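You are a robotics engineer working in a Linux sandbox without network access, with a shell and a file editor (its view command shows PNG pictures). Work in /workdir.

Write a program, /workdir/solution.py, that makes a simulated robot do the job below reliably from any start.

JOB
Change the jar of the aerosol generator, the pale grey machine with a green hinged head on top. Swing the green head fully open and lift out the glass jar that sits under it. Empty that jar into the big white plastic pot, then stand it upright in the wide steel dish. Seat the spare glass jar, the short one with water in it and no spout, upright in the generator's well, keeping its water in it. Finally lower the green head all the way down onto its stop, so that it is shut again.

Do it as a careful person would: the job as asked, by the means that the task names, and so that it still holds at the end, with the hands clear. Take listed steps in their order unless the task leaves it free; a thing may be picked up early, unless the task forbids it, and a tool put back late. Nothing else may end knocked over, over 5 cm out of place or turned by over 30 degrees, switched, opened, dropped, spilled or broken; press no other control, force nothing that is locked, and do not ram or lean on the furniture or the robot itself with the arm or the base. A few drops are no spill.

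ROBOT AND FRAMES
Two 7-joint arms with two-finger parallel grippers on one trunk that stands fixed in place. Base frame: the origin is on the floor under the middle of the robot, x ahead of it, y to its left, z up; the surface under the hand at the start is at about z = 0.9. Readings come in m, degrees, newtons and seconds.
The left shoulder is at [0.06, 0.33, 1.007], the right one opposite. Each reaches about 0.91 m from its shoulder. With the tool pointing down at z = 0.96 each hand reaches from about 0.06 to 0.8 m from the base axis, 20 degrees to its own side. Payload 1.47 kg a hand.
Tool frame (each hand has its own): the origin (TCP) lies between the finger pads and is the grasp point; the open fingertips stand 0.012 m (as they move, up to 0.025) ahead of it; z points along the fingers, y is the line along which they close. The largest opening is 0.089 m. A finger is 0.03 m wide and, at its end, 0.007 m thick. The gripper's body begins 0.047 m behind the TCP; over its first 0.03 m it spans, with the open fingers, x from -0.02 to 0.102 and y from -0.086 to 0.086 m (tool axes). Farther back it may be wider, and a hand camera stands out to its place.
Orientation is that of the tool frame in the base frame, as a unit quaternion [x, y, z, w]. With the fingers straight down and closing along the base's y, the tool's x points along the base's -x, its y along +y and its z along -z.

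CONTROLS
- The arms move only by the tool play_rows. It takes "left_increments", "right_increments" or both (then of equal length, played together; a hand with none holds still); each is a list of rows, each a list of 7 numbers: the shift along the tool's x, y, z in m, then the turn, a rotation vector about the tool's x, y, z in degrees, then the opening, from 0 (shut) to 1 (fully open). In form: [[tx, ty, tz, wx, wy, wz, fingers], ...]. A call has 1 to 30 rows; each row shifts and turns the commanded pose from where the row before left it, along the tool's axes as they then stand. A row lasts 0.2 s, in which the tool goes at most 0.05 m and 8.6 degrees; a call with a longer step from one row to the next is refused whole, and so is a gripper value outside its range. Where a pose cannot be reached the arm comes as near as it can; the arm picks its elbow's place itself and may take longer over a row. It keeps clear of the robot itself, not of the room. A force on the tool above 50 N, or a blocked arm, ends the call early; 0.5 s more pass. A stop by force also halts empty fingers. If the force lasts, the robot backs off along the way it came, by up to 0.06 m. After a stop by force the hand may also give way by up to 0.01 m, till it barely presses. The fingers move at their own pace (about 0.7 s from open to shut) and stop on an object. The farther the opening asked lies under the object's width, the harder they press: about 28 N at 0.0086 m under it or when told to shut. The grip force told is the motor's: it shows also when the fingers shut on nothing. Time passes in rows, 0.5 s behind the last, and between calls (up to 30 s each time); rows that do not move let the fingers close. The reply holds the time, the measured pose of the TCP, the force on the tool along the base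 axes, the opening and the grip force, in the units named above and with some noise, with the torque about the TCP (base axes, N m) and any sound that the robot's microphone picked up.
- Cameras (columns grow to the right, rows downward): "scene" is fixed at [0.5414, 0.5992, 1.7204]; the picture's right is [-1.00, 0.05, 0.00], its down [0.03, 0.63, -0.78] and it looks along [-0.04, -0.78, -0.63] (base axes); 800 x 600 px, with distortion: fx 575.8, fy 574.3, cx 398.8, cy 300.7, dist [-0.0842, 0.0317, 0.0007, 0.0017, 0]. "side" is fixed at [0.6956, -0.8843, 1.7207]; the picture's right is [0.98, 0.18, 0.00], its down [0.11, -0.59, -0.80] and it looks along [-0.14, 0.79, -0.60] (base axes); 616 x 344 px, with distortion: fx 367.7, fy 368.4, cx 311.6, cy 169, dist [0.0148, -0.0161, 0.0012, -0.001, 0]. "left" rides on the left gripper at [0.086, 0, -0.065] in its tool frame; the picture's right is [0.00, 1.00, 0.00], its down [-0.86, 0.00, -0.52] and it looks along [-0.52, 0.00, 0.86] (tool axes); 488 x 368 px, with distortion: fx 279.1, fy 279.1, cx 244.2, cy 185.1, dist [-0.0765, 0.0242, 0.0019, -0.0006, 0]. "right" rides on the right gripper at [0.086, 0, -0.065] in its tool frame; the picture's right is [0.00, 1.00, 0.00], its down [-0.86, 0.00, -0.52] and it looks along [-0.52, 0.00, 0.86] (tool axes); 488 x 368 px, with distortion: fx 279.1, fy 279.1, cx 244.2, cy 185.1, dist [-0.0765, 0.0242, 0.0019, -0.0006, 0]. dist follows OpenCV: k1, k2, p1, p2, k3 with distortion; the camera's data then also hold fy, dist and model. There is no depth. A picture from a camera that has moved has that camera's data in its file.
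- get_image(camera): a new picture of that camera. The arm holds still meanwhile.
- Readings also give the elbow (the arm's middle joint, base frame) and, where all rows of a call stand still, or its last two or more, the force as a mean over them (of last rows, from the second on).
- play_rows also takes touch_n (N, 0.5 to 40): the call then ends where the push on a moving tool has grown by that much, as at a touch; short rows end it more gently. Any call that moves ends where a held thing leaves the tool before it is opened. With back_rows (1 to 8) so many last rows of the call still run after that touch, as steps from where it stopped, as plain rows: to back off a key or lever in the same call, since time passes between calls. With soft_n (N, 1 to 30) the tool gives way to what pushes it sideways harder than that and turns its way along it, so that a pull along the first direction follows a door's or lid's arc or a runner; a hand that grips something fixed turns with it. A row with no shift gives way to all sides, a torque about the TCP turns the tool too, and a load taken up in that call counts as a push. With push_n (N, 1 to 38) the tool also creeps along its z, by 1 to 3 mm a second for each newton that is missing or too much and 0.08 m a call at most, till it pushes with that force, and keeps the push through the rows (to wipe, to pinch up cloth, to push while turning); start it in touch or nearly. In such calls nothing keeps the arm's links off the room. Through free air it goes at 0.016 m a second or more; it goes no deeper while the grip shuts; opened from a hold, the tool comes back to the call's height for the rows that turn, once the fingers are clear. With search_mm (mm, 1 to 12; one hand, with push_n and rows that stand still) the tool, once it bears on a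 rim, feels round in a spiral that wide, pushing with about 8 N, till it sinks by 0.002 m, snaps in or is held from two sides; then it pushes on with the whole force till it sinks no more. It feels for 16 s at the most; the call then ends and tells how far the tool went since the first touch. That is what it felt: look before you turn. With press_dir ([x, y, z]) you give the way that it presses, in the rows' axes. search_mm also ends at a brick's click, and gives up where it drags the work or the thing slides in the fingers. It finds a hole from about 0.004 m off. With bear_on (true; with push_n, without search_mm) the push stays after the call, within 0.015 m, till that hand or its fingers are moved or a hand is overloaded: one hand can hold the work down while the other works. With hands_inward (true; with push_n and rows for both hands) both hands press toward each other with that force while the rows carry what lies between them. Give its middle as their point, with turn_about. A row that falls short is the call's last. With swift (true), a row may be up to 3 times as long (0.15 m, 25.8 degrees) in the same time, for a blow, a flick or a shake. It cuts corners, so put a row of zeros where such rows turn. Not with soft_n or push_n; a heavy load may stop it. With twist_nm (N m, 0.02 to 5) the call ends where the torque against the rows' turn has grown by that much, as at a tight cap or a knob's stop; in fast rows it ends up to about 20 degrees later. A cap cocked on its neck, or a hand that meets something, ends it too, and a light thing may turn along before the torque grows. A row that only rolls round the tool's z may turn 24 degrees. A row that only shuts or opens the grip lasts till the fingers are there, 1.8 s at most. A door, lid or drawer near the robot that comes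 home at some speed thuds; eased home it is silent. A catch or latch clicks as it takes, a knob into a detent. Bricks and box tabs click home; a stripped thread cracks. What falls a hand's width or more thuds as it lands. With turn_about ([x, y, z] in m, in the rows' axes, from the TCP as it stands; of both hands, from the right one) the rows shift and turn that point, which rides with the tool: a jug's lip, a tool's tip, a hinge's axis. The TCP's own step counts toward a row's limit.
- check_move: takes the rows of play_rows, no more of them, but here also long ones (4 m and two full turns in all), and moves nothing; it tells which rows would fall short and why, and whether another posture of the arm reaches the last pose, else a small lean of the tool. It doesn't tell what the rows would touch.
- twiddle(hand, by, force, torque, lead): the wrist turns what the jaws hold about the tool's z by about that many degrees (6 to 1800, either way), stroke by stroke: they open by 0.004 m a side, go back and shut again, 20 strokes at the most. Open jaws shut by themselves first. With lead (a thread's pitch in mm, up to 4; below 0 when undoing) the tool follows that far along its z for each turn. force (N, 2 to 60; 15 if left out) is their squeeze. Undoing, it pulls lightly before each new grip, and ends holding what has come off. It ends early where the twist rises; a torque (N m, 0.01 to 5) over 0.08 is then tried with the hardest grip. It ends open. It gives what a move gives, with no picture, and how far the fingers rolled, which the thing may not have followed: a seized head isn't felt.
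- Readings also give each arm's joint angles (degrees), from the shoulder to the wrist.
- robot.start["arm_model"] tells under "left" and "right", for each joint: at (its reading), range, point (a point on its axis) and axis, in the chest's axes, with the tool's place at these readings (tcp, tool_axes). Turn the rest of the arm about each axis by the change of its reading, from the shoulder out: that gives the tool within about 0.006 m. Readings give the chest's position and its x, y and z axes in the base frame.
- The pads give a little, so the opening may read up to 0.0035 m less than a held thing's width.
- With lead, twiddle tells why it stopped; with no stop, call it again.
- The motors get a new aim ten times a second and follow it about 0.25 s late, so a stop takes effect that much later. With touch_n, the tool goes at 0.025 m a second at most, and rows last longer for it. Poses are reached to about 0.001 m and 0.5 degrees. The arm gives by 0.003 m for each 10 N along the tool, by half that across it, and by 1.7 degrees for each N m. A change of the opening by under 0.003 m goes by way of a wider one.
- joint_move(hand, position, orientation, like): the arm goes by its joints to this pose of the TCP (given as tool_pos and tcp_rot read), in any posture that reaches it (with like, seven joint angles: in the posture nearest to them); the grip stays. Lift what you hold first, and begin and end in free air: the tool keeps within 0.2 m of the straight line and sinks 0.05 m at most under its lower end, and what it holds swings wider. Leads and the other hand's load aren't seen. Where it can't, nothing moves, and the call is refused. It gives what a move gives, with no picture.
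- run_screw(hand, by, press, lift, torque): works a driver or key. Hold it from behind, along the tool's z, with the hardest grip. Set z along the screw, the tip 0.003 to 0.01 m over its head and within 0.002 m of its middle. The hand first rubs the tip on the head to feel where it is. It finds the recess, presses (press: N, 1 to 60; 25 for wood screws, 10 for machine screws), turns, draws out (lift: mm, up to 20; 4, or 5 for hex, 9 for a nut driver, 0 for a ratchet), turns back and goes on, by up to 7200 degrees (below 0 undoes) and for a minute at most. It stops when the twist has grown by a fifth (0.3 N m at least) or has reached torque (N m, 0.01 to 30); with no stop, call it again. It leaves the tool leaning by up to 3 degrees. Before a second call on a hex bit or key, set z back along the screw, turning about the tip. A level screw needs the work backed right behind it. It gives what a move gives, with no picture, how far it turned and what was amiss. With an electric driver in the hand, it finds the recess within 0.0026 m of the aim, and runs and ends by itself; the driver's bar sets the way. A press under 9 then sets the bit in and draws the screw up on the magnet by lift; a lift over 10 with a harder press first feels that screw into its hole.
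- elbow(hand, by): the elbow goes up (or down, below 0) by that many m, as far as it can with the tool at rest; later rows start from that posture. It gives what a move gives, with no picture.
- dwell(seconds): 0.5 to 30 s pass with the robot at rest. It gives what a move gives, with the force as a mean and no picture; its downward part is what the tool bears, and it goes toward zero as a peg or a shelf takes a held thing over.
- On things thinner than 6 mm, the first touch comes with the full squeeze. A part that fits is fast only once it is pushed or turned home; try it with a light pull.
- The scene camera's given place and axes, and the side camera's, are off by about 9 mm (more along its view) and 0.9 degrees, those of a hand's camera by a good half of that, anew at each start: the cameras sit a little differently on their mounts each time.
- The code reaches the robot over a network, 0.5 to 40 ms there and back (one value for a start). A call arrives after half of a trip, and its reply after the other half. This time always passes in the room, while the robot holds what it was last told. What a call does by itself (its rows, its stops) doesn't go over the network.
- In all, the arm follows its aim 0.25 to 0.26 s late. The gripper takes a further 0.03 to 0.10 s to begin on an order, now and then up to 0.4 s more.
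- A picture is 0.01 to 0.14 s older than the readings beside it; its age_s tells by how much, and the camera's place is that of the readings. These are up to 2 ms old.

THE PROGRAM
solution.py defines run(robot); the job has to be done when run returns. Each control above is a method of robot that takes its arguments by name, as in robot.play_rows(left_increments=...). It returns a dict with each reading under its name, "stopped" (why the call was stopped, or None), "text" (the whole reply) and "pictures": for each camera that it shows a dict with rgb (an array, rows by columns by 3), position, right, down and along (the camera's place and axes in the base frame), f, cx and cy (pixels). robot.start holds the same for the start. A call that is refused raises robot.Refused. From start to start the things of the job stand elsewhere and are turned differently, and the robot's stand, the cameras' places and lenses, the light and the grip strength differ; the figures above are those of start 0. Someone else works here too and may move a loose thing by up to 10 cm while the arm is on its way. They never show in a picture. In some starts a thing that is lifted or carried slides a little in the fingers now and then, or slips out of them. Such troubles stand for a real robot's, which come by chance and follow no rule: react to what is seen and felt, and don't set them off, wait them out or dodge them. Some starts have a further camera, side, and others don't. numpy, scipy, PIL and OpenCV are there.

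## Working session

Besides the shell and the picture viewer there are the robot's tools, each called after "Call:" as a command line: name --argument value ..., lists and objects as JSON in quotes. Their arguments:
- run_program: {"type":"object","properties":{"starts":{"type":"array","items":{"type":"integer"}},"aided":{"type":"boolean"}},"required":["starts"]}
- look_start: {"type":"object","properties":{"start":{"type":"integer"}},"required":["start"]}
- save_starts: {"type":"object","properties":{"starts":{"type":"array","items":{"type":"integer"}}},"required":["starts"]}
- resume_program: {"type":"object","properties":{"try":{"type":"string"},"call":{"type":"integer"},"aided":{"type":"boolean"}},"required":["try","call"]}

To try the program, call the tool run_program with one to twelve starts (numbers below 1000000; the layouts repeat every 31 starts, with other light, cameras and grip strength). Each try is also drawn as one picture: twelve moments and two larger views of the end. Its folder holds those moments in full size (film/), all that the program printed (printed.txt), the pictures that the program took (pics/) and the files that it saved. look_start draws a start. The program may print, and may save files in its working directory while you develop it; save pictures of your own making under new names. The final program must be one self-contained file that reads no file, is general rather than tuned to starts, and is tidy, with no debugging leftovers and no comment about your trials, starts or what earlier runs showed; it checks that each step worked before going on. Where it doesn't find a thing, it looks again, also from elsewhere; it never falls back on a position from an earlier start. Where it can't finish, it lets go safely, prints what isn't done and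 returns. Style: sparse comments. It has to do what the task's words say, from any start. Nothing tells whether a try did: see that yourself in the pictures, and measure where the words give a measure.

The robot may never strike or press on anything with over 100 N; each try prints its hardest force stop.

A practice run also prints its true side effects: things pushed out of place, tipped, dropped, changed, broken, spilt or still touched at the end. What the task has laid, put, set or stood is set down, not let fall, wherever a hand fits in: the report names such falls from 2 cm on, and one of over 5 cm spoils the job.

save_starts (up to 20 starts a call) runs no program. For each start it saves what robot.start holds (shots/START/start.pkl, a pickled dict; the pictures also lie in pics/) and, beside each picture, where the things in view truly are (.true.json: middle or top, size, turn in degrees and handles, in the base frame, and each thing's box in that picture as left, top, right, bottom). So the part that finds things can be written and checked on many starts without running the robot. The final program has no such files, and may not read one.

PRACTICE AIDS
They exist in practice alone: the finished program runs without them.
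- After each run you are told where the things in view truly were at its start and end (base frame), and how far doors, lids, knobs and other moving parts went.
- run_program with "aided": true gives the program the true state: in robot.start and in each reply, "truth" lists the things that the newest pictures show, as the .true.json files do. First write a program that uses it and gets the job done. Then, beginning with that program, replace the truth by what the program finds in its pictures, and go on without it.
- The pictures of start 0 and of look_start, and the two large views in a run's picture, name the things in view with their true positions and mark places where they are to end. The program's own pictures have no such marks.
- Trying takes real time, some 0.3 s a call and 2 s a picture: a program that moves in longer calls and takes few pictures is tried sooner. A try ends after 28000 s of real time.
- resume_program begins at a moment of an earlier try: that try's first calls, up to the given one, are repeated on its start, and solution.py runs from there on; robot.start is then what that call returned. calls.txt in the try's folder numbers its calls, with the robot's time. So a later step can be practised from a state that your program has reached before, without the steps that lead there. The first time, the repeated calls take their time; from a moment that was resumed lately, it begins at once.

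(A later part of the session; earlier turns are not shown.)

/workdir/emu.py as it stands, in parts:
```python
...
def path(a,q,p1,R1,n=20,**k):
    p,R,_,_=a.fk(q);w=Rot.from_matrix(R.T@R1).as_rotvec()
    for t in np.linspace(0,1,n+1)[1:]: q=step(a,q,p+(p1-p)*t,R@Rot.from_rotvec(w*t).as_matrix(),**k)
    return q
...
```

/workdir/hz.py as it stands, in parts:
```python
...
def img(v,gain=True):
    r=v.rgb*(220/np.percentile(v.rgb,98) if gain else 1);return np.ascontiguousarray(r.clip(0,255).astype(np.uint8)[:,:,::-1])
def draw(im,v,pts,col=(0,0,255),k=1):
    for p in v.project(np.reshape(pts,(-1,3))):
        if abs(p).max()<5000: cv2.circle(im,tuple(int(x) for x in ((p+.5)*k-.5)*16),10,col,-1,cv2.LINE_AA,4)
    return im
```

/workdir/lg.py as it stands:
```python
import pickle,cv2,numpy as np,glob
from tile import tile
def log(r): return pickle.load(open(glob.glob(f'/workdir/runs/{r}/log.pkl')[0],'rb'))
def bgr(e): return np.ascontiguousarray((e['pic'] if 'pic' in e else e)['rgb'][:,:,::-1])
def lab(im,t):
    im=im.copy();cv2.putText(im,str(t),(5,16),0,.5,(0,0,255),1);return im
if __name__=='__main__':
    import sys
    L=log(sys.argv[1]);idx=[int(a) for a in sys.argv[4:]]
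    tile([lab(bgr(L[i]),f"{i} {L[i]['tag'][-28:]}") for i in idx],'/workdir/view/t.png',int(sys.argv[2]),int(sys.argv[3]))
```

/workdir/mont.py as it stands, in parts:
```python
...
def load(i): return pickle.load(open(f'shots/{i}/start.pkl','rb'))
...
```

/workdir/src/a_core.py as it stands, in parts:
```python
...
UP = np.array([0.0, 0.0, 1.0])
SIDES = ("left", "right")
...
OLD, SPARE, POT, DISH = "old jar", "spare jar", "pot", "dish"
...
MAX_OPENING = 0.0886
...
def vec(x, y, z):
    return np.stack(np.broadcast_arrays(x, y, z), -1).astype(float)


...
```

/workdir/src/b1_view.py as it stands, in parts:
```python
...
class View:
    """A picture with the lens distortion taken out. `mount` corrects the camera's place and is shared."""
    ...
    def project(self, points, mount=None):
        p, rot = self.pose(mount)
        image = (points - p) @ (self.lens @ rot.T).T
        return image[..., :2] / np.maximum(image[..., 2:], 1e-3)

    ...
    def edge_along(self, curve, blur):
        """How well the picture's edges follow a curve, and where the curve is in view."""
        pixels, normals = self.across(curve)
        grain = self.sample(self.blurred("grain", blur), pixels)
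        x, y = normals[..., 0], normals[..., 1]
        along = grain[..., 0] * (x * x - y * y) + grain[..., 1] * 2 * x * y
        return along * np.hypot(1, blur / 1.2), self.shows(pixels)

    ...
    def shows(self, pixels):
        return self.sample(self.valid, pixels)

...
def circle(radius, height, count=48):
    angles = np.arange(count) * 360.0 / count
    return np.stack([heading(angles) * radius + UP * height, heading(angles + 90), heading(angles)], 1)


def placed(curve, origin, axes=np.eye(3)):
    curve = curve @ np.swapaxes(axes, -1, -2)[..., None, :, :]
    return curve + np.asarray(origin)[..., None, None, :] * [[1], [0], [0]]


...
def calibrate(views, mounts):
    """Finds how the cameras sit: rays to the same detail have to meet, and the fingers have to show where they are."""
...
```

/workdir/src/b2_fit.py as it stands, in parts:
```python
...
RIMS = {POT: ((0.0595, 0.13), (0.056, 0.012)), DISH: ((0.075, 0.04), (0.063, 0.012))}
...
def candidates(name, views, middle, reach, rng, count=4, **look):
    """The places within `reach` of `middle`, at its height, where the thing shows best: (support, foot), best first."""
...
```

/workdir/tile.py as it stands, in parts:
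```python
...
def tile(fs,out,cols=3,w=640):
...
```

Call:
run_program --starts '[1000,1001,1002,1003,1004,1005,1006,1007]' --aided false

```text
start 1000: the program ran to its end; ended at 365 s after 196 calls; force stops 0; side effects: none; picture: runs/030_start1000/film.png
truly, at the start (base frame, m): generator head middle [0.724, -0.04, 1.091], turned to -0.0 degrees (shut 0.0, open 100.0); generator jar middle [0.705, -0.04, 1.039], turned -90.0 degrees; waste water pot middle [0.233, -0.448, 0.965], turned -3.0 degrees; steel parts dish middle [0.251, 0.062, 0.921], turned 95.0 degrees; spare jar middle [0.535, 0.117, 0.939], turned -167.0 degrees; well of the generator top [0.705, -0.04, 1.0], turned -90.0 degrees; cleaner spray trigger middle [0.713, 0.33, 1.125], turned to -0.0 degrees (shut 0.0, open 20.0); beaker middle [0.5, 0.25, 0.947], turned -90.0 degrees; salt pot middle [0.52, 0.36, 0.93], turned -90.0 degrees; weighing dish middle [0.48, 0.465, 0.912], turned -90.0 degrees; flask of salt water middle [0.64, 0.24, 0.972], turned -90.0 degrees; lab balance tare button middle [0.662, 0.48, 0.961], slid to -0.0 (shut 0.0, open 0.002); lab balance side door middle [0.78, 0.438, 1.092], slid to 0.0 (shut 0.0, open 0.108); cleaner spray middle [0.75, 0.33, 1.035], turned 0.0 degrees; stirring spoon middle [0.54, 0.61, 0.907], turned -83.0 degrees
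truly, at the end (base frame, m): generator head middle [0.724, -0.04, 1.091], turned to -0.0 degrees (shut 0.0, open 100.0); generator jar middle [0.251, 0.061, 0.953], turned 4.0 degrees; waste water pot middle [0.233, -0.448, 0.965], turned -3.0 degrees; steel parts dish middle [0.251, 0.062, 0.921], turned 95.0 degrees; spare jar middle [0.707, -0.04, 1.039], turned 165.0 degrees; well of the generator top [0.705, -0.04, 1.0], turned -90.0 degrees
truly, parts that move: generator head turns from 0 (shut) to 100 (open) degrees: -0 at the start, -0 to 100 on the way, -0 at the end; cleaner spray trigger turns from 0 (shut) to 20 (open) degrees: -0 at the start, -0 to -0 on the way, -0 at the end; lab balance tare button slides from 0 (shut) to 2 (open) mm: -0 at the start, -0 to -0 on the way, -0 at the end; lab balance side door slides from 0 (shut) to 108 (open) mm: 0 at the start, 0 to 0 on the way, 0 at the end; generator switch turns from -12 (shut) to 12 (open) degrees: -12 at the start, -12 to -12 on the way, -12 at the end; fan speed dial turns from -120 (shut) to 120 (open) degrees: -120 at the start, -120 to -120 on the way, -120 at the end; fan switch turns from -12 (shut) to 12 (open) degrees: -12 at the start, -12 to -12 on the way, -12 at the end

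start 1001: the program ran to its end; ended at 338 s after 188 calls; force stops 0; side effects: none; picture: runs/030_start1001/film.png
truly, at the start (base frame, m): generator head middle [0.774, 0.11, 1.091], turned to -0.0 degrees (shut 0.0, open 100.0); generator jar middle [0.755, 0.11, 1.039], turned -90.0 degrees; waste water pot middle [0.402, -0.241, 0.965], turned -108.0 degrees; steel parts dish middle [0.324, 0.129, 0.921], turned -143.0 degrees; spare jar middle [0.464, 0.51, 0.939], turned 96.0 degrees; well of the generator top [0.755, 0.11, 1.0], turned -90.0 degrees; absolute filter middle [0.545, -0.36, 0.95], turned -86.0 degrees; clogged filter middle [0.57, -0.27, 0.95], turned -77.0 degrees; coarse filter middle [0.565, -0.455, 0.95], turned -99.0 degrees; memory card middle [0.53, -0.18, 0.902], turned -78.0 degrees
truly, at the end (base frame, m): generator head middle [0.774, 0.11, 1.091], turned to -0.0 degrees (shut 0.0, open 100.0); generator jar middle [0.325, 0.127, 0.953], turned 123.0 degrees; waste water pot middle [0.402, -0.241, 0.965], turned -108.0 degrees; steel parts dish middle [0.324, 0.129, 0.921], turned -143.0 degrees; spare jar middle [0.756, 0.109, 1.039], turned 75.0 degrees; well of the generator top [0.755, 0.11, 1.0], turned -90.0 degrees
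truly, parts that move: generator head turns from 0 (shut) to 100 (open) degrees: -0 at the start, -0 to 100 on the way, -0 at the end; cleaner spray trigger turns from 0 (shut) to 20 (open) degrees: -0 at the start, -0 to -0 on the way, -0 at the end; lab balance side door slides from 0 (shut) to 108 (open) mm: 0 at the start, 0 to 0 on the way, 0 at the end; generator switch turns from -12 (shut) to 12 (open) degrees: -12 at the start, -12 to -12 on the way, -12 at the end; fan speed dial turns from -120 (shut) to 120 (open) degrees: -120 at the start, -120 to -120 on the way, -120 at the end; fan switch turns from -12 (shut) to 12 (open) degrees: -12 at the start, -12 to -12 on the way, -12 at the end; lab balance tare button slides from 0 (shut) to 2 (open) mm: -0 at the start, -0 to -0 on the way, -0 at the end; lab oven heat dial turns from 0 (shut) to 270 (open) degrees: 0 at the start, 0 to 0 on the way, 0 at the end

start 1002: the program ran to its end; ended at 354 s after 208 calls; force stops 0; side effects: none; picture: runs/030_start1002/film.png
truly, at the start (base frame, m): generator head middle [0.824, -0.14, 1.091], turned to -0.0 degrees (shut 0.0, open 100.0); generator jar middle [0.805, -0.14, 1.039], turned -90.0 degrees; waste water pot middle [0.421, -0.45, 0.965], turned -166.0 degrees; steel parts dish middle [0.364, -0.153, 0.921], turned 38.0 degrees; spare jar middle [0.508, 0.241, 0.939], turned -170.0 degrees; well of the generator top [0.805, -0.14, 1.0], turned -90.0 degrees; weighing dish middle [0.58, 0.365, 0.912], turned -90.0 degrees; salt pot middle [0.62, 0.26, 0.93], turned -90.0 degrees; beaker middle [0.6, 0.15, 0.947], turned -90.0 degrees; cleaner spray trigger middle [0.813, 0.23, 1.125], turned to -0.0 degrees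 (shut 0.0, open 20.0); stirring spoon middle [0.64, 0.51, 0.907], turned -83.0 degrees; lab balance tare button middle [0.761, 0.38, 0.961], slid to -0.0 (shut 0.0, open 0.002)
truly, at the end (base frame, m): generator head middle [0.824, -0.14, 1.091], turned to -0.0 degrees (shut 0.0, open 100.0); generator jar middle [0.365, -0.152, 0.953], turned -106.0 degrees; waste water pot middle [0.421, -0.45, 0.965], turned -166.0 degrees; steel parts dish middle [0.364, -0.153, 0.921], turned 38.0 degrees; spare jar middle [0.805, -0.141, 1.039], turned 148.0 degrees; well of the generator top [0.805, -0.14, 1.0], turned -90.0 degrees
truly, parts that move: generator head turns from 0 (shut) to 100 (open) degrees: -0 at the start, -0 to 100 on the way, -0 at the end; cleaner spray trigger turns from 0 (shut) to 20 (open) degrees: -0 at the start, -0 to -0 on the way, -0 at the end; lab balance tare button slides from 0 (shut) to 2 (open) mm: -0 at the start, -0 to -0 on the way, -0 at the end; lab oven door turns from 0 (shut) to 110 (open) degrees: 0 at the start, 0 to 0 on the way, 0 at the end; lab oven heat dial turns from 0 (shut) to 270 (open) degrees: 0 at the start, 0 to 0 on the way, 0 at the end; lab balance side door slides from 0 (shut) to 108 (open) mm: 0 at the start, 0 to 0 on the way, 0 at the end; generator switch turns from -12 (shut) to 12 (open) degrees: -12 at the start, -12 to -12 on the way, -12 at the end; fan speed dial turns from -120 (shut) to 120 (open) degrees: -120 at the start, -120 to -120 on the way, -120 at the end

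start 1003: the program ran to its end; ended at 324 s after 188 calls; force stops 0; side effects: none; picture: runs/030_start1003/film.png
truly, at the start (base frame, m): generator head middle [0.824, 0.16, 1.091], turned to -0.0 degrees (shut 0.0, open 100.0); generator jar middle [0.805, 0.16, 1.039], turned -90.0 degrees; waste water pot middle [0.43, -0.139, 0.965], turned -159.0 degrees; steel parts dish middle [0.341, 0.105, 0.921], turned -2.0 degrees; spare jar middle [0.41, 0.338, 0.939], turned -59.0 degrees; well of the generator top [0.805, 0.16, 1.0], turned -90.0 degrees; absolute filter middle [0.595, -0.31, 0.95], turned -86.0 degrees; coarse filter middle [0.615, -0.405, 0.95], turned -99.0 degrees; clogged filter middle [0.62, -0.22, 0.95], turned -77.0 degrees
truly, at the end (base frame, m): generator head middle [0.824, 0.16, 1.091], turned to -0.0 degrees (shut 0.0, open 100.0); generator jar middle [0.342, 0.104, 0.953], turned 138.0 degrees; waste water pot middle [0.43, -0.139, 0.965], turned -159.0 degrees; steel parts dish middle [0.341, 0.105, 0.921], turned -2.0 degrees; spare jar middle [0.804, 0.161, 1.039], turned -7.0 degrees; well of the generator top [0.805, 0.16, 1.0], turned -90.0 degrees
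truly, parts that move: generator head turns from 0 (shut) to 100 (open) degrees: -0 at the start, -0 to 100 on the way, -0 at the end; cleaner spray trigger turns from 0 (shut) to 20 (open) degrees: -0 at the start, -0 to -0 on the way, -0 at the end; lab balance side door slides from 0 (shut) to 108 (open) mm: 0 at the start, 0 to 0 on the way, 0 at the end; lab balance tare button slides from 0 (shut) to 2 (open) mm: -0 at the start, -0 to -0 on the way, -0 at the end; generator switch turns from -12 (shut) to 12 (open) degrees: -12 at the start, -12 to -12 on the way, -12 at the end; fan speed dial turns from -120 (shut) to 120 (open) degrees: -120 at the start, -120 to -120 on the way, -120 at the end; fan switch turns from -12 (shut) to 12 (open) degrees: -12 at the start, -12 to -12 on the way, -12 at the end

start 1004: the program ran to its end; ended at 329 s after 188 calls; force stops 0; side effects: none; picture: runs/030_start1004/film.png
truly, at the start (base frame, m): generator head middle [0.824, 0.16, 1.091], turned to -0.0 degrees (shut 0.0, open 100.0); generator jar middle [0.805, 0.16, 1.039], turned -90.0 degrees; waste water pot middle [0.338, -0.129, 0.965], turned 99.0 degrees; steel parts dish middle [0.348, 0.171, 0.921], turned 157.0 degrees; spare jar middle [0.576, 0.358, 0.939], turned 94.0 degrees; well of the generator top [0.805, 0.16, 1.0], turned -90.0 degrees; absolute filter middle [0.595, -0.31, 0.95], turned -86.0 degrees; coarse filter middle [0.615, -0.405, 0.95], turned -99.0 degrees; clogged filter middle [0.62, -0.22, 0.95], turned -77.0 degrees
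truly, at the end (base frame, m): generator head middle [0.824, 0.16, 1.091], turned to -0.0 degrees (shut 0.0, open 100.0); generator jar middle [0.346, 0.176, 0.953], turned 145.0 degrees; waste water pot middle [0.338, -0.129, 0.965], turned 99.0 degrees; steel parts dish middle [0.348, 0.171, 0.921], turned 157.0 degrees; spare jar middle [0.804, 0.16, 1.039], turned 64.0 degrees; well of the generator top [0.805, 0.16, 1.0], turned -90.0 degrees
truly, parts that move: generator head turns from 0 (shut) to 100 (open) degrees: -0 at the start, -0 to 100 on the way, -0 at the end; cleaner spray trigger turns from 0 (shut) to 20 (open) degrees: -0 at the start, -0 to -0 on the way, -0 at the end; generator switch turns from -12 (shut) to 12 (open) degrees: -12 at the start, -12 to -12 on the way, -12 at the end; fan speed dial turns from -120 (shut) to 120 (open) degrees: -120 at the start, -120 to -120 on the way, -120 at the end; fan switch turns from -12 (shut) to 12 (open) degrees: -12 at the start, -12 to -12 on the way, -12 at the end

start 1005: the program ran to its end; ended at 443 s after 273 calls; force stops 0; side effects: none; picture: runs/030_start1005/film.png
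truly, at the start (base frame, m): generator head middle [0.724, 0.11, 1.091], turned to -0.0 degrees (shut 0.0, open 100.0); generator jar middle [0.705, 0.11, 1.039], turned -90.0 degrees; waste water pot middle [0.23, -0.03, 0.965], turned 102.0 degrees; steel parts dish middle [0.225, 0.299, 0.921], turned -90.0 degrees; spare jar middle [0.318, 0.125, 0.939], turned -122.0 degrees; well of the generator top [0.705, 0.11, 1.0], turned -90.0 degrees; absolute filter middle [0.495, -0.36, 0.95], turned -86.0 degrees; clogged filter middle [0.52, -0.27, 0.95], turned -77.0 degrees; coarse filter middle [0.515, -0.455, 0.95], turned -99.0 degrees; memory card middle [0.48, -0.18, 0.902], turned -78.0 degrees; fan speed dial middle [0.648, -0.262, 0.962], turned to -120.0 degrees (shut -120.0, open 120.0); memory card middle [0.57, -0.165, 0.902], turned -107.0 degrees
truly, at the end (base frame, m): generator head middle [0.807, 0.11, 1.159], turned to 100.0 degrees (shut 0.0, open 100.0); generator jar middle [0.706, 0.109, 1.039], turned -138.0 degrees; waste water pot middle [0.23, -0.03, 0.965], turned 102.0 degrees; steel parts dish middle [0.225, 0.299, 0.921], turned -90.0 degrees; spare jar middle [0.318, 0.125, 0.939], turned -122.0 degrees; well of the generator top [0.705, 0.11, 1.0], turned -90.0 degrees
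truly, parts that move: generator head turns from 0 (shut) to 100 (open) degrees: -0 at the start, -0 to 100 on the way, 100 at the end; fan speed dial turns from -120 (shut) to 120 (open) degrees: -120 at the start, -120 to -120 on the way, -120 at the end; cleaner spray trigger turns from 0 (shut) to 20 (open) degrees: -0 at the start, -0 to -0 on the way, -0 at the end; lab balance side door slides from 0 (shut) to 108 (open) mm: 0 at the start, 0 to 0 on the way, 0 at the end; generator switch turns from -12 (shut) to 12 (open) degrees: -12 at the start, -12 to -12 on the way, -12 at the end; fan switch turns from -12 (shut) to 12 (open) degrees: -12 at the start, -12 to -12 on the way, -12 at the end; top drawer slides from 0 (shut) to 475 (open) mm: 0 at the start, 0 to 0 on the way, 0 at the end
Held up: the dish isn't standing anywhere in view.
Held up: the dish isn't standing anywhere in view.
Held up: the old jar found no stand in the dish.
Not done: empty the old jar and stand it in the dish; seat the spare jar; shut the head.

start 1006: the program ran to its end; ended at 372 s after 196 calls; force stops 0; side effects: none; picture: runs/030_start1006/film.png
truly, at the start (base frame, m): generator head middle [0.724, -0.14, 1.091], turned to -0.0 degrees (shut 0.0, open 100.0); generator jar middle [0.705, -0.14, 1.039], turned -90.0 degrees; waste water pot middle [0.237, -0.42, 0.965], turned -147.0 degrees; steel parts dish middle [0.33, -0.073, 0.921], turned -12.0 degrees; spare jar middle [0.242, 0.076, 0.939], turned 59.0 degrees; well of the generator top [0.705, -0.14, 1.0], turned -90.0 degrees; cleaner spray trigger middle [0.713, 0.23, 1.125], turned to -0.0 degrees (shut 0.0, open 20.0); salt pot middle [0.52, 0.26, 0.93], turned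 -90.0 degrees; weighing dish middle [0.48, 0.365, 0.912], turned -90.0 degrees; beaker middle [0.5, 0.15, 0.947], turned -90.0 degrees; lab balance tare button middle [0.661, 0.38, 0.961], slid to -0.0 (shut 0.0, open 0.002); lab balance side door middle [0.78, 0.339, 1.092], slid to 0.0 (shut 0.0, open 0.108); stirring spoon middle [0.54, 0.51, 0.907], turned -83.0 degrees; flask of salt water middle [0.64, 0.14, 0.972], turned -90.0 degrees; cleaner spray middle [0.75, 0.23, 1.035], turned 0.0 degrees; balance pan middle [0.782, 0.44, 0.993], turned -90.0 degrees
truly, at the end (base frame, m): generator head middle [0.724, -0.14, 1.091], turned to -0.0 degrees (shut 0.0, open 100.0); generator jar middle [0.331, -0.073, 0.953], turned -156.0 degrees; waste water pot middle [0.237, -0.42, 0.965], turned -146.0 degrees; steel parts dish middle [0.33, -0.073, 0.921], turned -12.0 degrees; spare jar middle [0.706, -0.139, 1.039], turned -158.0 degrees; well of the generator top [0.705, -0.14, 1.0], turned -90.0 degrees; lab oven door middle [0.526, 0.832, 1.255], turned to 0.0 degrees (shut 0.0, open 110.0)
truly, parts that move: generator head turns from 0 (shut) to 100 (open) degrees: -0 at the start, -0 to 100 on the way, -0 at the end; cleaner spray trigger turns from 0 (shut) to 20 (open) degrees: -0 at the start, -0 to -0 on the way, -0 at the end; lab balance tare button slides from 0 (shut) to 2 (open) mm: -0 at the start, -0 to -0 on the way, -0 at the end; lab balance side door slides from 0 (shut) to 108 (open) mm: 0 at the start, 0 to 0 on the way, 0 at the end; lab oven door turns from 0 (shut) to 110 (open) degrees: 0 at the start, 0 to 0 on the way, 0 at the end; lab oven heat dial turns from 0 (shut) to 270 (open) degrees: 0 at the start, 0 to 0 on the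 way, 0 at the end; generator switch turns from -12 (shut) to 12 (open) degrees: -12 at the start, -12 to -12 on the way, -12 at the end; fan speed dial turns from -120 (shut) to 120 (open) degrees: -120 at the start, -120 to -120 on the way, -120 at the end

start 1007: the program ran to its end; ended at 364 s after 196 calls; force stops 0; side effects: none; picture: runs/030_start1007/film.png
truly, at the start (base frame, m): generator head middle [0.724, 0.16, 1.091], turned to -0.0 degrees (shut 0.0, open 100.0); generator jar middle [0.705, 0.16, 1.039], turned -90.0 degrees; waste water pot middle [0.332, -0.142, 0.965], turned 101.0 degrees; steel parts dish middle [0.246, 0.108, 0.921], turned 164.0 degrees; spare jar middle [0.273, 0.496, 0.939], turned -145.0 degrees; well of the generator top [0.705, 0.16, 1.0], turned -90.0 degrees; absolute filter middle [0.495, -0.31, 0.95], turned -86.0 degrees; coarse filter middle [0.515, -0.405, 0.95], turned -99.0 degrees; clogged filter middle [0.52, -0.22, 0.95], turned -77.0 degrees; memory card middle [0.48, -0.13, 0.902], turned -78.0 degrees; fan speed dial middle [0.648, -0.212, 0.962], turned to -120.0 degrees (shut -120.0, open 120.0)
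truly, at the end (base frame, m): generator head middle [0.724, 0.16, 1.091], turned to -0.0 degrees (shut 0.0, open 100.0); generator jar middle [0.247, 0.105, 0.953], turned 96.0 degrees; waste water pot middle [0.332, -0.142, 0.965], turned 101.0 degrees; steel parts dish middle [0.246, 0.108, 0.921], turned 164.0 degrees; spare jar middle [0.706, 0.16, 1.039], turned -121.0 degrees; well of the generator top [0.705, 0.16, 1.0], turned -90.0 degrees
truly, parts that move: generator head turns from 0 (shut) to 100 (open) degrees: -0 at the start, -0 to 100 on the way, -0 at the end; fan speed dial turns from -120 (shut) to 120 (open) degrees: -120 at the start, -120 to -120 on the way, -120 at the end; cleaner spray trigger turns from 0 (shut) to 20 (open) degrees: -0 at the start, -0 to -0 on the way, -0 at the end; generator switch turns from -12 (shut) to 12 (open) degrees: -12 at the start, -12 to -12 on the way, -12 at the end; fan switch turns from -12 (shut) to 12 (open) degrees: -12 at the start, -12 to -12 on the way, -12 at the end; lab balance tare button slides from 0 (shut) to 2 (open) mm: -0 at the start, -0 to -0 on the way, -0 at the end; lab balance side door slides from 0 (shut) to 108 (open) mm: 0 at the start, 0 to 0 on the way, 0 at the end
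```

```bash
cd /workdir; ls runs/030_start1005 runs/030_start1005/pics | head -120; head -5 runs/030_start1005/calls.txt; grep -n get_image runs/030_start1005/calls.txt | cut -c1-80 | head -70
```

```text
runs/030_start1005:
calls.txt
film
film.png
pics
printed.txt
solution.py

runs/030_start1005/pics:
000_left.json
000_left.png
000_right.json
000_right.png
000_scene.json
000_scene.png
000_side.json
000_side.png
013_scene.json
013_scene.png
014_side.json
014_side.png
020_left.json
020_left.png
026_left.json
026_left.png
032_left.json
032_left.png
038_left.json
038_left.png
050_right.json
050_right.png
056_right.json
056_right.png
062_right.json
062_right.png
068_right.json
068_right.png
074_scene.json
074_scene.png
075_side.json
075_side.png
081_left.json
081_left.png
087_left.json
087_left.png
093_left.json
093_left.png
098_left.json
098_left.png
109_right.json
109_right.png
115_right.json
115_right.png
121_right.json
121_right.png
126_right.json
126_right.png
132_scene.json
132_scene.png
133_side.json
133_side.png
138_left.json
138_left.png
144_left.json
144_left.png
150_left.json
150_left.png
155_left.json
155_left.png
165_right.json
165_right.png
171_right.json
171_right.png
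176_right.json
176_right.png
182_right.json
182_right.png
192_left.json
192_left.png
194_left.json
194_left.png
213_left.json
213_left.png
220_left.json
220_left.png
222_left.json
222_left.png
225_left.json
225_left.png
227_left.json
227_left.png
229_left.json
229_left.png
233_left.json
233_left.png
234_scene.json
234_scene.png
235_side.json
235_side.png
237_left.json
237_left.png
238_scene.json
238_scene.png
239_side.json
239_side.png
247_left.json
247_left.png
248_left.json
248_left.png
251_left.json
251_left.png
252_scene.json
252_scene.png
253_side.json
253_side.png
256_left.json
256_left.png
257_scene.json
257_scene.png
258_side.json
1 6.2 s play_rows
2 7.6 s elbow
3 11.0 s play_rows
4 11.8 s elbow
5 16.6 s play_rows
9:9 23.1 s get_image
10:10 23.2 s get_image
15:15 30.6 s get_image
20:20 36.3 s get_image
25:25 44.2 s get_image
30:30 49.6 s get_image
39:39 65.9 s get_image
44:44 72.0 s get_image
49:49 80.7 s get_image
54:54 85.9 s get_image
59:59 111.6 s get_image
60:60 111.7 s get_image
65:65 118.9 s get_image
70:70 124.6 s get_image
75:75 132.6 s get_image
80:80 138.8 s get_image
89:89 156.3 s get_image
94:94 162.5 s get_image
99:99 169.6 s get_image
104:104 176.7 s get_image
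109:109 188.5 s get_image
110:110 188.5 s get_image
115:115 195.9 s get_image
120:120 201.7 s get_image
125:125 209.7 s get_image
130:130 215.9 s get_image
139:139 231.0 s get_image
144:144 236.7 s get_image
149:149 243.8 s get_image
154:154 250.1 s get_image
163:163 276.9 s get_image
165:165 277.9 s get_image
182:182 307.9 s get_image
188:188 328.1 s get_image
190:190 329.2 s get_image
193:193 333.3 s get_image
195:195 335.3 s get_image
197:197 338.4 s get_image
200:200 349.0 s get_image
201:201 349.3 s get_image
202:202 349.4 s get_image
204:204 351.6 s get_image
205:205 351.9 s get_image
206:206 352.0 s get_image
213:213 372.0 s get_image
214:214 372.3 s get_image
217:217 378.9 s get_image
218:218 379.2 s get_image
219:219 379.2 s get_image
222:222 383.2 s get_image
223:223 383.5 s get_image
224:224 383.6 s get_image
228:228 389.4 s get_image
229:229 389.7 s get_image
230:230 389.8 s get_image
233:233 393.7 s get_image
234:234 394.1 s get_image
235:235 394.1 s get_image
239:239 400.2 s get_image
240:240 400.6 s get_image
241:241 400.7 s get_image
244:244 404.7 s get_image
245:245 405.1 s get_image
246:246 405.1 s get_image
250:250 411.4 s get_image
251:251 411.7 s get_image
252:252 411.8 s get_image
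255:255 415.5 s get_image
256:256 415.9 s get_image
257:257 415.9 s get_image
```

View /workdir/runs/030_start1005/film.png

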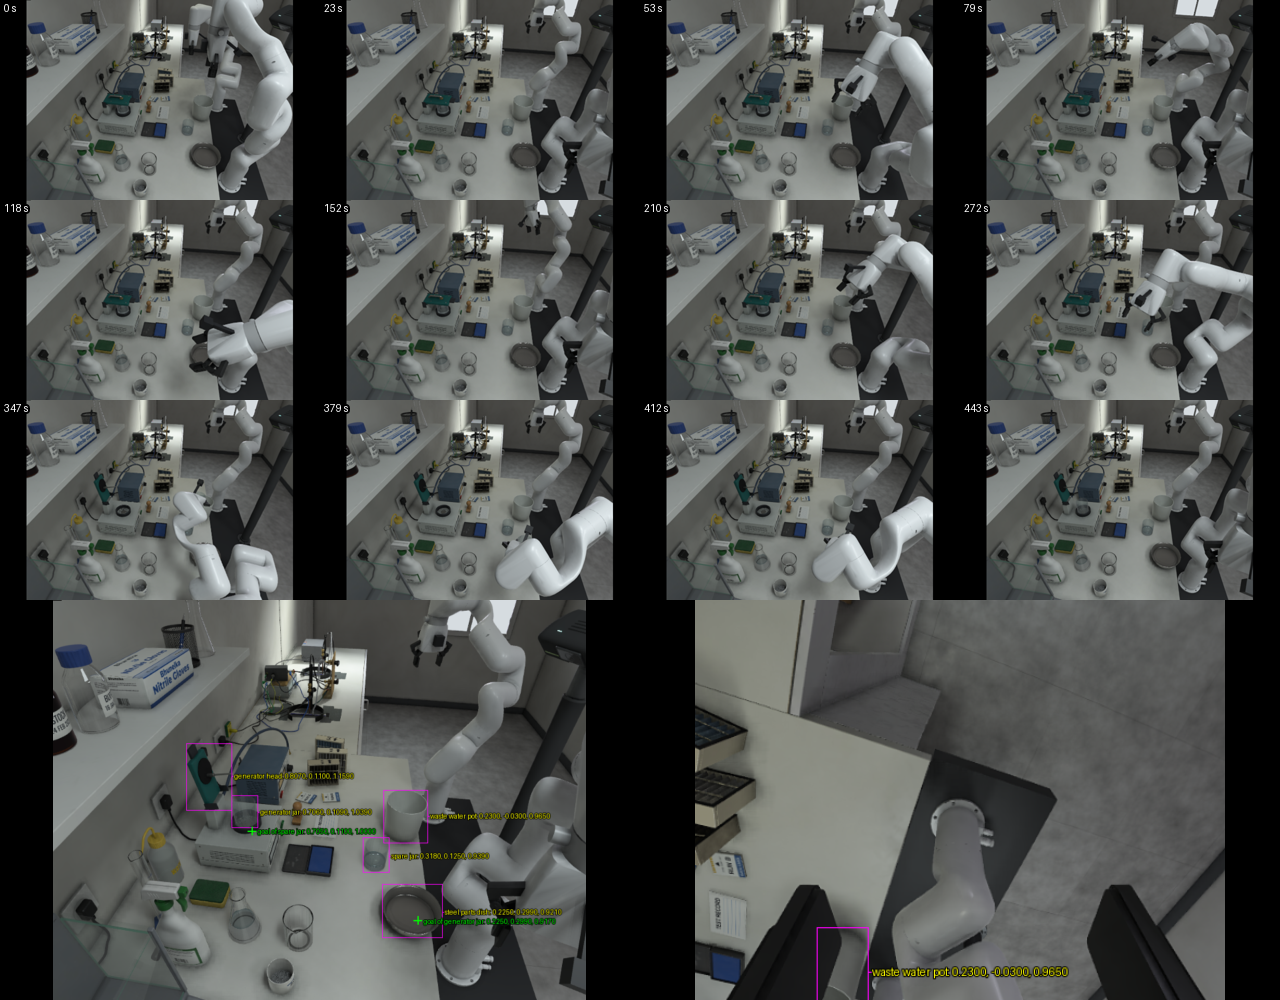

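```bash
cd /workdir; cat tile.py; P=runs/030_start1005/pics; python tile.py 4 400 $P/013_scene.png $P/014_side.png $P/020_left.png $P/026_left.png $P/032_left.png $P/038_left.png $P/050_right.png $P/056_right.png $P/062_right.png $P/068_right.png $P/251_left.png $P/252_scene.png $P/253_side.png $P/256_left.png $P/257_scene.png $P/000_left.png; ls $P | tail -50 | grep png | tr '\n' ' '; cat $P/251_left.json
```

```text
import sys,cv2,numpy as np
def tile(fs,out,cols=3,w=640):
    ims=[]
    for f in fs:
        im=cv2.imread(f) if isinstance(f,str) else f
        h=int(w*0.755);s=min(w/im.shape[1],h/im.shape[0]);r=cv2.resize(im,None,fx=s,fy=s,interpolation=cv2.INTER_CUBIC if s>1 else cv2.INTER_AREA)
        c=np.zeros((h,w,3),np.uint8);c[:r.shape[0],:r.shape[1]]=r[:h,:w]
        if isinstance(f,str): cv2.putText(c,'/'.join(f.split('/')[-3::2]),(5,16),0,.5,(0,0,255),1)
        ims.append(c)
    while len(ims)%cols: ims.append(np.zeros_like(ims[0]))
    cv2.imwrite(out,np.vstack([np.hstack(ims[k:k+cols]) for k in range(0,len(ims),cols)]))
if __name__=='__main__':
    tile(sys.argv[3:],'/workdir/view/t.png',int(sys.argv[1]),int(sys.argv[2]))
253_side.png 256_left.png 257_scene.png 258_side.png 262_left.png 263_scene.png 264_side.png 267_left.png 268_scene.png 269_side.png 273_left.png 274_scene.png 275_side.png 278_left.png 279_scene.png 280_side.png 284_left.png 285_scene.png 286_side.png 289_left.png 290_scene.png 291_side.png 295_left.png 296_left.png 298_left.png {"position": [0.2746, 0.4039, 1.2299], "right": [-0.9327, 0.3607, -0.0015], "down": [0.3231, 0.8335, -0.4481], "along": [-0.1604, -0.4185, -0.8939], "f": 279.1, "cx": 244.2, "cy": 185.1, "fy": 279.1, "dist": [-0.0765, 0.0242, 0.0019, -0.0006, 0], "model": "radial", "age_s": 0.092}
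```

View /workdir/view/t.png

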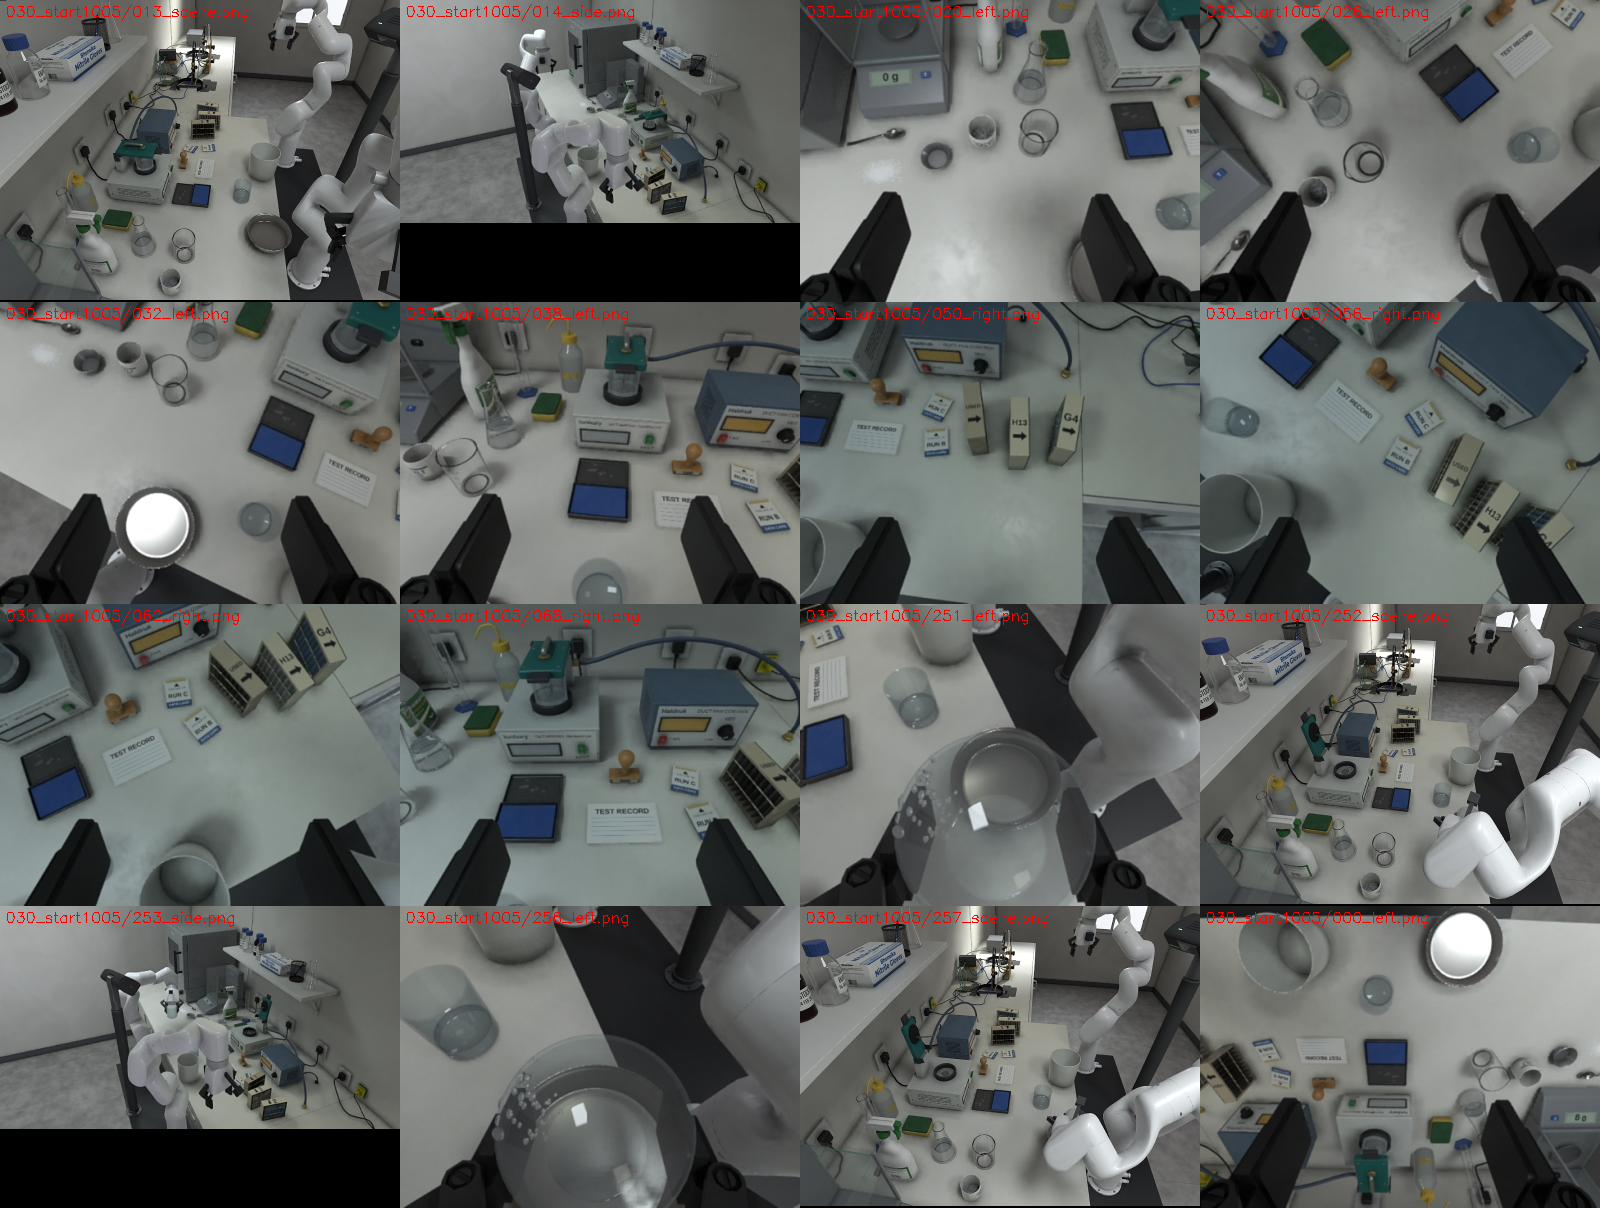

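```bash
cd /workdir; cat > uz.py <<'E'
"""offline harness for unaided runs (pics + json)"""
from hz import *
import json
CAM_T=np.array([0.086,0,-0.065]);CAM_R=np.c_[[0,1,0],[-.8572,0,-.5150],[-.5150,0,.8572]]
class URun:
    def __init__(s,name):
        s.files=sorted(glob.glob(f'/workdir/runs/{name}/pics/*.png'));s.mounts={c:np.zeros(6) for c in('scene','side','left','right')}
        s.n=[int(os.path.basename(f)[:3]) for f in s.files]
    def pic(s,f):
        p=json.load(open(f[:-4]+'.json'));p['rgb']=np.ascontiguousarray(cv2.imread(f)[:,:,::-1]);return p
    def make(s,f,opening=MAX_OPENING):
        c=f[:-4].split('_')[-1];p=s.pic(f);hand=None
        if c in SIDES:
            R=Rotation.from_matrix(np.c_[p['right'],p['down'],p['along']]@CAM_R.T).as_matrix();hand=((np.array(p['position'])-R@CAM_T,R),opening)
        return View(c,p,s.mounts[c],hand)
    def views(s,a,b,opening=MAX_OPENING): return [s.make(f,opening) for f,n in zip(s.files,s.n) if a<=n<=b]
E
cat > t_1005.py <<'E'
from uz import *
R=URun('030_start1005');st=R.views(0,0);V=R.views(1,68);calibrate(V+st,R.mounts)
print({k:v.round(4) for k,v in R.mounts.items()})
rng=np.random.default_rng(0);D=vec(.225,.299,.9)
for nm,VV in(('s1+start',V+[v for v in st if v.hand]),('s2',R.views(69,126)),('s3',R.views(127,182))):
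    c=candidates(DISH,VV,vec(.415,.11,.9),(.32,.66),rng,5);print(nm,[(round(s,2),f.round(3).tolist()) for s,f in c])
    c=candidates(DISH,VV,D,(.004,.004),rng,1);print('  at true',c)
    for v in VV:
        res=[v.edge_along(placed(circle(*rim,48),D),1.0) for rim in RIMS[DISH]]
        print('   ',v.camera,[('%.2f'%((s*n).sum()/max(n.sum(),1)),int(n.sum())) for s,n in res])
ims=[]
for v in st+V:
    if not v.shows(v.project(D[None]))[0]: continue
    im=img(v)
    for rim,col in zip(RIMS[DISH],((0,0,255),(0,255,0))): draw(im,v,placed(circle(*rim,48),D)[:,0],col)
    c=v.project(D+UP*.02).astype(int);h=70
    im=cv2.copyMakeBorder(im,h,h,h,h,0)[c[1]:c[1]+2*h,c[0]:c[0]+2*h];ims.append(im)
tile(ims,'view/t.png',4,480)
E
python t_1005.py
```

```text
{'scene': array([ 0.0015,  0.0076,  0.0038, -0.01  ,  0.0142, -0.012 ]), 'side': array([-0.0093,  0.0084,  0.0021,  0.0051,  0.0098,  0.0012]), 'left': array([ 0.0014,  0.0037, -0.0025,  0.0026,  0.005 , -0.0085]), 'right': array([-0.0012, -0.0038,  0.0084, -0.0009,  0.0004,  0.0019])}
s1+start [(np.float64(0.32), [0.224, 0.3, 0.9]), (np.float64(0.17), [0.231, -0.029, 0.9]), (np.float64(0.15), [0.5, 0.135, 0.9]), (np.float64(0.14), [0.638, 0.638, 0.9]), (np.float64(0.12), [0.663, 0.048, 0.9])]
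  at true [(np.float64(0.32225745646661585), array([0.2243, 0.3001, 0.9   ]))]
    scene [('0.33', 48), ('0.38', 48)]
    side [('0.03', 48), ('-0.00', 48)]
    left [('0.22', 9), ('0.41', 12)]
    left [('0.53', 18), ('0.64', 18)]
    left [('0.41', 40), ('0.58', 48)]
    left [('0.00', 0), ('0.00', 0)]
    right [('0.00', 0), ('0.00', 0)]
    right [('0.00', 0), ('0.00', 0)]
    right [('0.00', 0), ('0.00', 0)]
    right [('0.00', 0), ('0.00', 0)]
    left [('0.41', 43), ('0.64', 48)]
    right [('0.00', 0), ('0.00', 0)]
s2 [(np.float64(0.24), [0.243, 0.297, 0.9]), (np.float64(0.2), [0.231, -0.029, 0.9]), (np.float64(0.15), [0.502, 0.138, 0.9]), (np.float64(0.15), [0.64, 0.64, 0.9]), (np.float64(0.12), [0.664, 0.047, 0.9])]
  at true [(np.float64(0.26365394395319186), array([0.2237, 0.2997, 0.9   ]))]
    scene [('0.32', 48), ('0.38', 48)]
    side [('0.10', 48), ('0.04', 48)]
    left [('0.00', 0), ('0.00', 0)]
    left [('0.39', 10), ('0.41', 10)]
    left [('0.39', 48), ('0.60', 48)]
    left [('0.00', 0), ('0.00', 0)]
    right [('0.00', 0), ('0.00', 0)]
    right [('0.00', 0), ('0.54', 5)]
    right [('0.00', 0), ('0.00', 0)]
    right [('0.00', 0), ('0.00', 0)]
s3 [(np.float64(0.24), [0.237, 0.309, 0.9]), (np.float64(0.16), [0.24, -0.031, 0.9]), (np.float64(0.15), [0.501, 0.136, 0.9]), (np.float64(0.14), [0.641, 0.643, 0.9]), (np.float64(0.12), [0.665, 0.048, 0.9])]
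  at true [(np.float64(0.24937125251482528), array([0.2235, 0.3   , 0.9   ]))]
    scene [('0.33', 48), ('0.37', 48)]
    side [('0.01', 48), ('-0.00', 48)]
    left [('0.00', 0), ('0.00', 0)]
    left [('0.41', 11), ('0.47', 10)]
    left [('0.39', 48), ('0.59', 48)]
    left [('0.00', 0), ('0.00', 0)]
    right [('0.00', 0), ('0.00', 0)]
    right [('0.00', 0), ('0.00', 0)]
    right [('0.00', 0), ('0.00', 0)]
    right [('0.00', 0), ('0.00', 0)]
```

View /workdir/view/t.png

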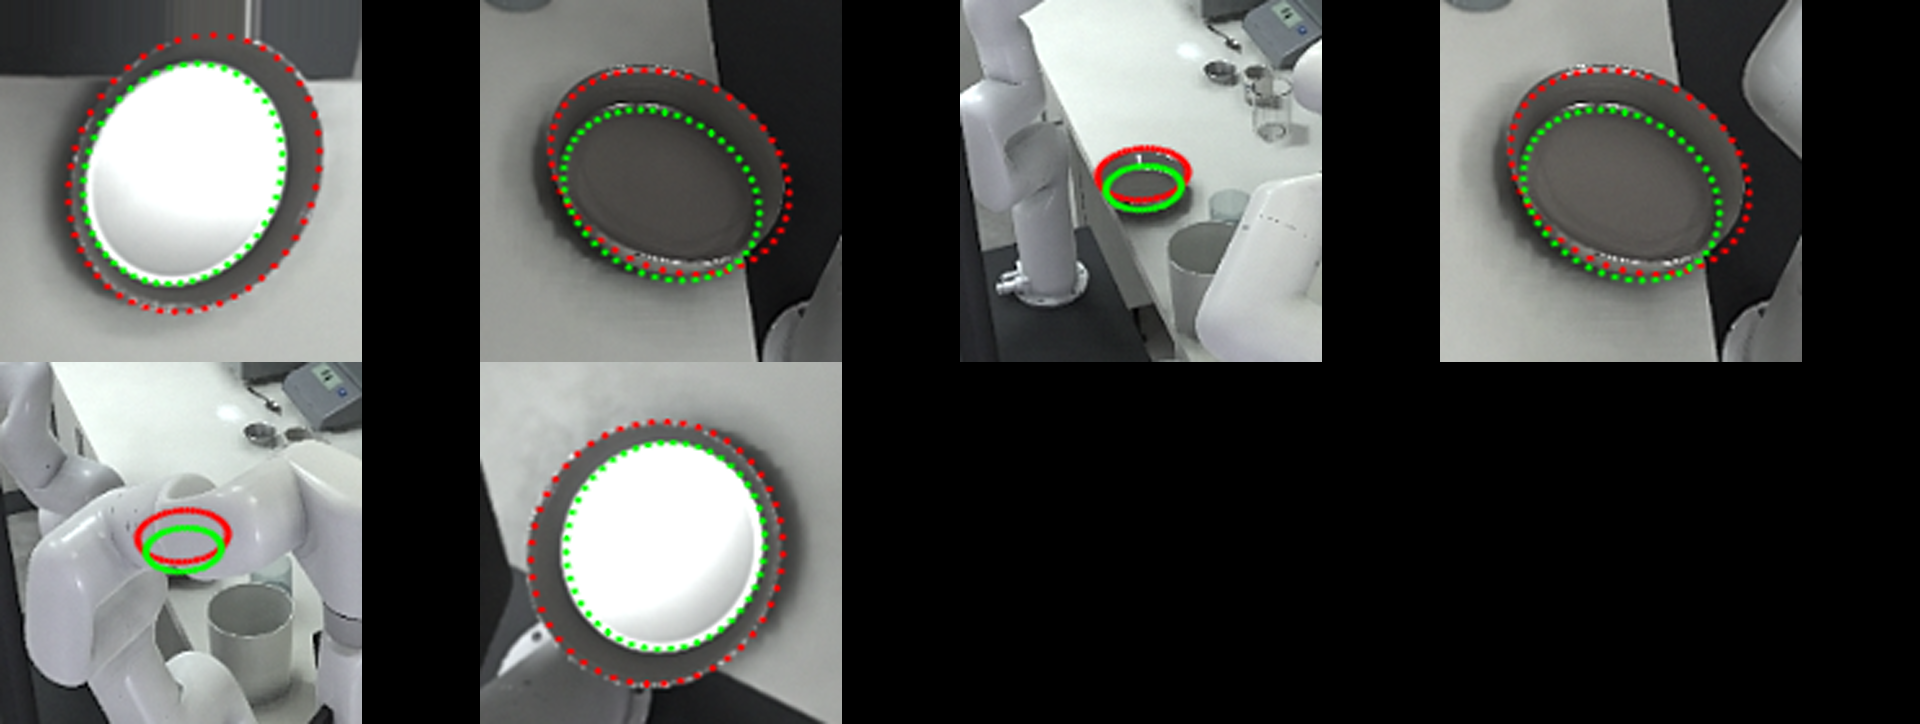

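```bash
cd /workdir; cat > t_1005b.py <<'E'
from uz import *
R=URun('030_start1005');st=R.views(0,0);V=R.views(1,68);calibrate(V+st,R.mounts)
rng=np.random.default_rng(0);D=vec(.225,.299,.9);ims=[]
for n in (251,256,262,267,273,278,284,289):
    v=R.views(n,n,.066)[0]
    a,p=candidates(DISH,[v],D,(.004,.004),rng,1)[0]
    print(n,'%.2f'%a,p,[(round(s,2),f.round(3).tolist()) for s,f in candidates(DISH,[v],D,(.12,.12),rng)],[('%.2f'%((s*k).sum()/max(k.sum(),1)),int(k.sum())) for s,k in [v.edge_along(placed(circle(*rim,48),D),1.0) for rim in RIMS[DISH]]])
    if n<270:
        im=img(v)
        for rim,col in zip(RIMS[DISH],((0,0,255),(0,255,0))): draw(im,v,placed(circle(*rim,48),D)[:,0],col)
        ims.append(im)
tile(ims,'view/t.png',2,700)
E
python t_1005b.py
```

```text
251 0.38 [0.2234 0.2981 0.9   ] [(np.float64(0.38), [0.223, 0.298, 0.9]), (np.float64(0.11), [0.269, 0.38, 0.9]), (np.float64(0.1), [0.112, 0.225, 0.9]), (np.float64(0.06), [0.141, 0.407, 0.9])] [('0.36', 42), ('0.43', 48)]
256 0.27 [0.2238 0.2996 0.9   ] [(np.float64(0.27), [0.224, 0.3, 0.9]), (np.float64(0.12), [0.142, 0.35, 0.9]), (np.float64(0.06), [0.111, 0.247, 0.9]), (np.float64(0.06), [0.109, 0.283, 0.9])] [('0.39', 11), ('0.62', 13)]
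262 0.39 [0.2237 0.2982 0.9   ] [(np.float64(0.39), [0.224, 0.298, 0.9]), (np.float64(0.08), [0.111, 0.2, 0.9]), (np.float64(0.08), [0.115, 0.238, 0.9]), (np.float64(0.06), [0.138, 0.404, 0.9])] [('0.38', 40), ('0.49', 48)]
267 0.28 [0.224  0.2997 0.9   ] [(np.float64(0.28), [0.224, 0.3, 0.9]), (np.float64(0.07), [0.103, 0.428, 0.9]), (np.float64(0.07), [0.16, 0.367, 0.9]), (np.float64(0.06), [0.296, 0.341, 0.9])] [('0.37', 11), ('0.62', 14)]
273 0.36 [0.2237 0.2982 0.9   ] [(np.float64(0.36), [0.224, 0.298, 0.9]), (np.float64(0.09), [0.108, 0.223, 0.9]), (np.float64(0.05), [0.143, 0.405, 0.9]), (np.float64(0.05), [0.343, 0.184, 0.9])] [('0.36', 40), ('0.46', 48)]
278 0.28 [0.2239 0.2996 0.9   ] [(np.float64(0.28), [0.224, 0.3, 0.9]), (np.float64(0.08), [0.157, 0.374, 0.9]), (np.float64(0.07), [0.105, 0.428, 0.9]), (np.float64(0.04), [0.113, 0.358, 0.9])] [('0.39', 11), ('0.59', 15)]
284 0.41 [0.2238 0.2982 0.9   ] [(np.float64(0.41), [0.224, 0.298, 0.9]), (np.float64(0.09), [0.111, 0.186, 0.9]), (np.float64(0.08), [0.112, 0.235, 0.9]), (np.float64(0.07), [0.312, 0.408, 0.9])] [('0.39', 38), ('0.51', 48)]
289 0.25 [0.2216 0.304  0.9   ] [(np.float64(0.25), [0.222, 0.304, 0.9]), (np.float64(0.09), [0.15, 0.355, 0.9]), (np.float64(0.07), [0.106, 0.215, 0.9]), (np.float64(0.07), [0.107, 0.427, 0.9])] [('0.38', 10), ('0.64', 14)]
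```

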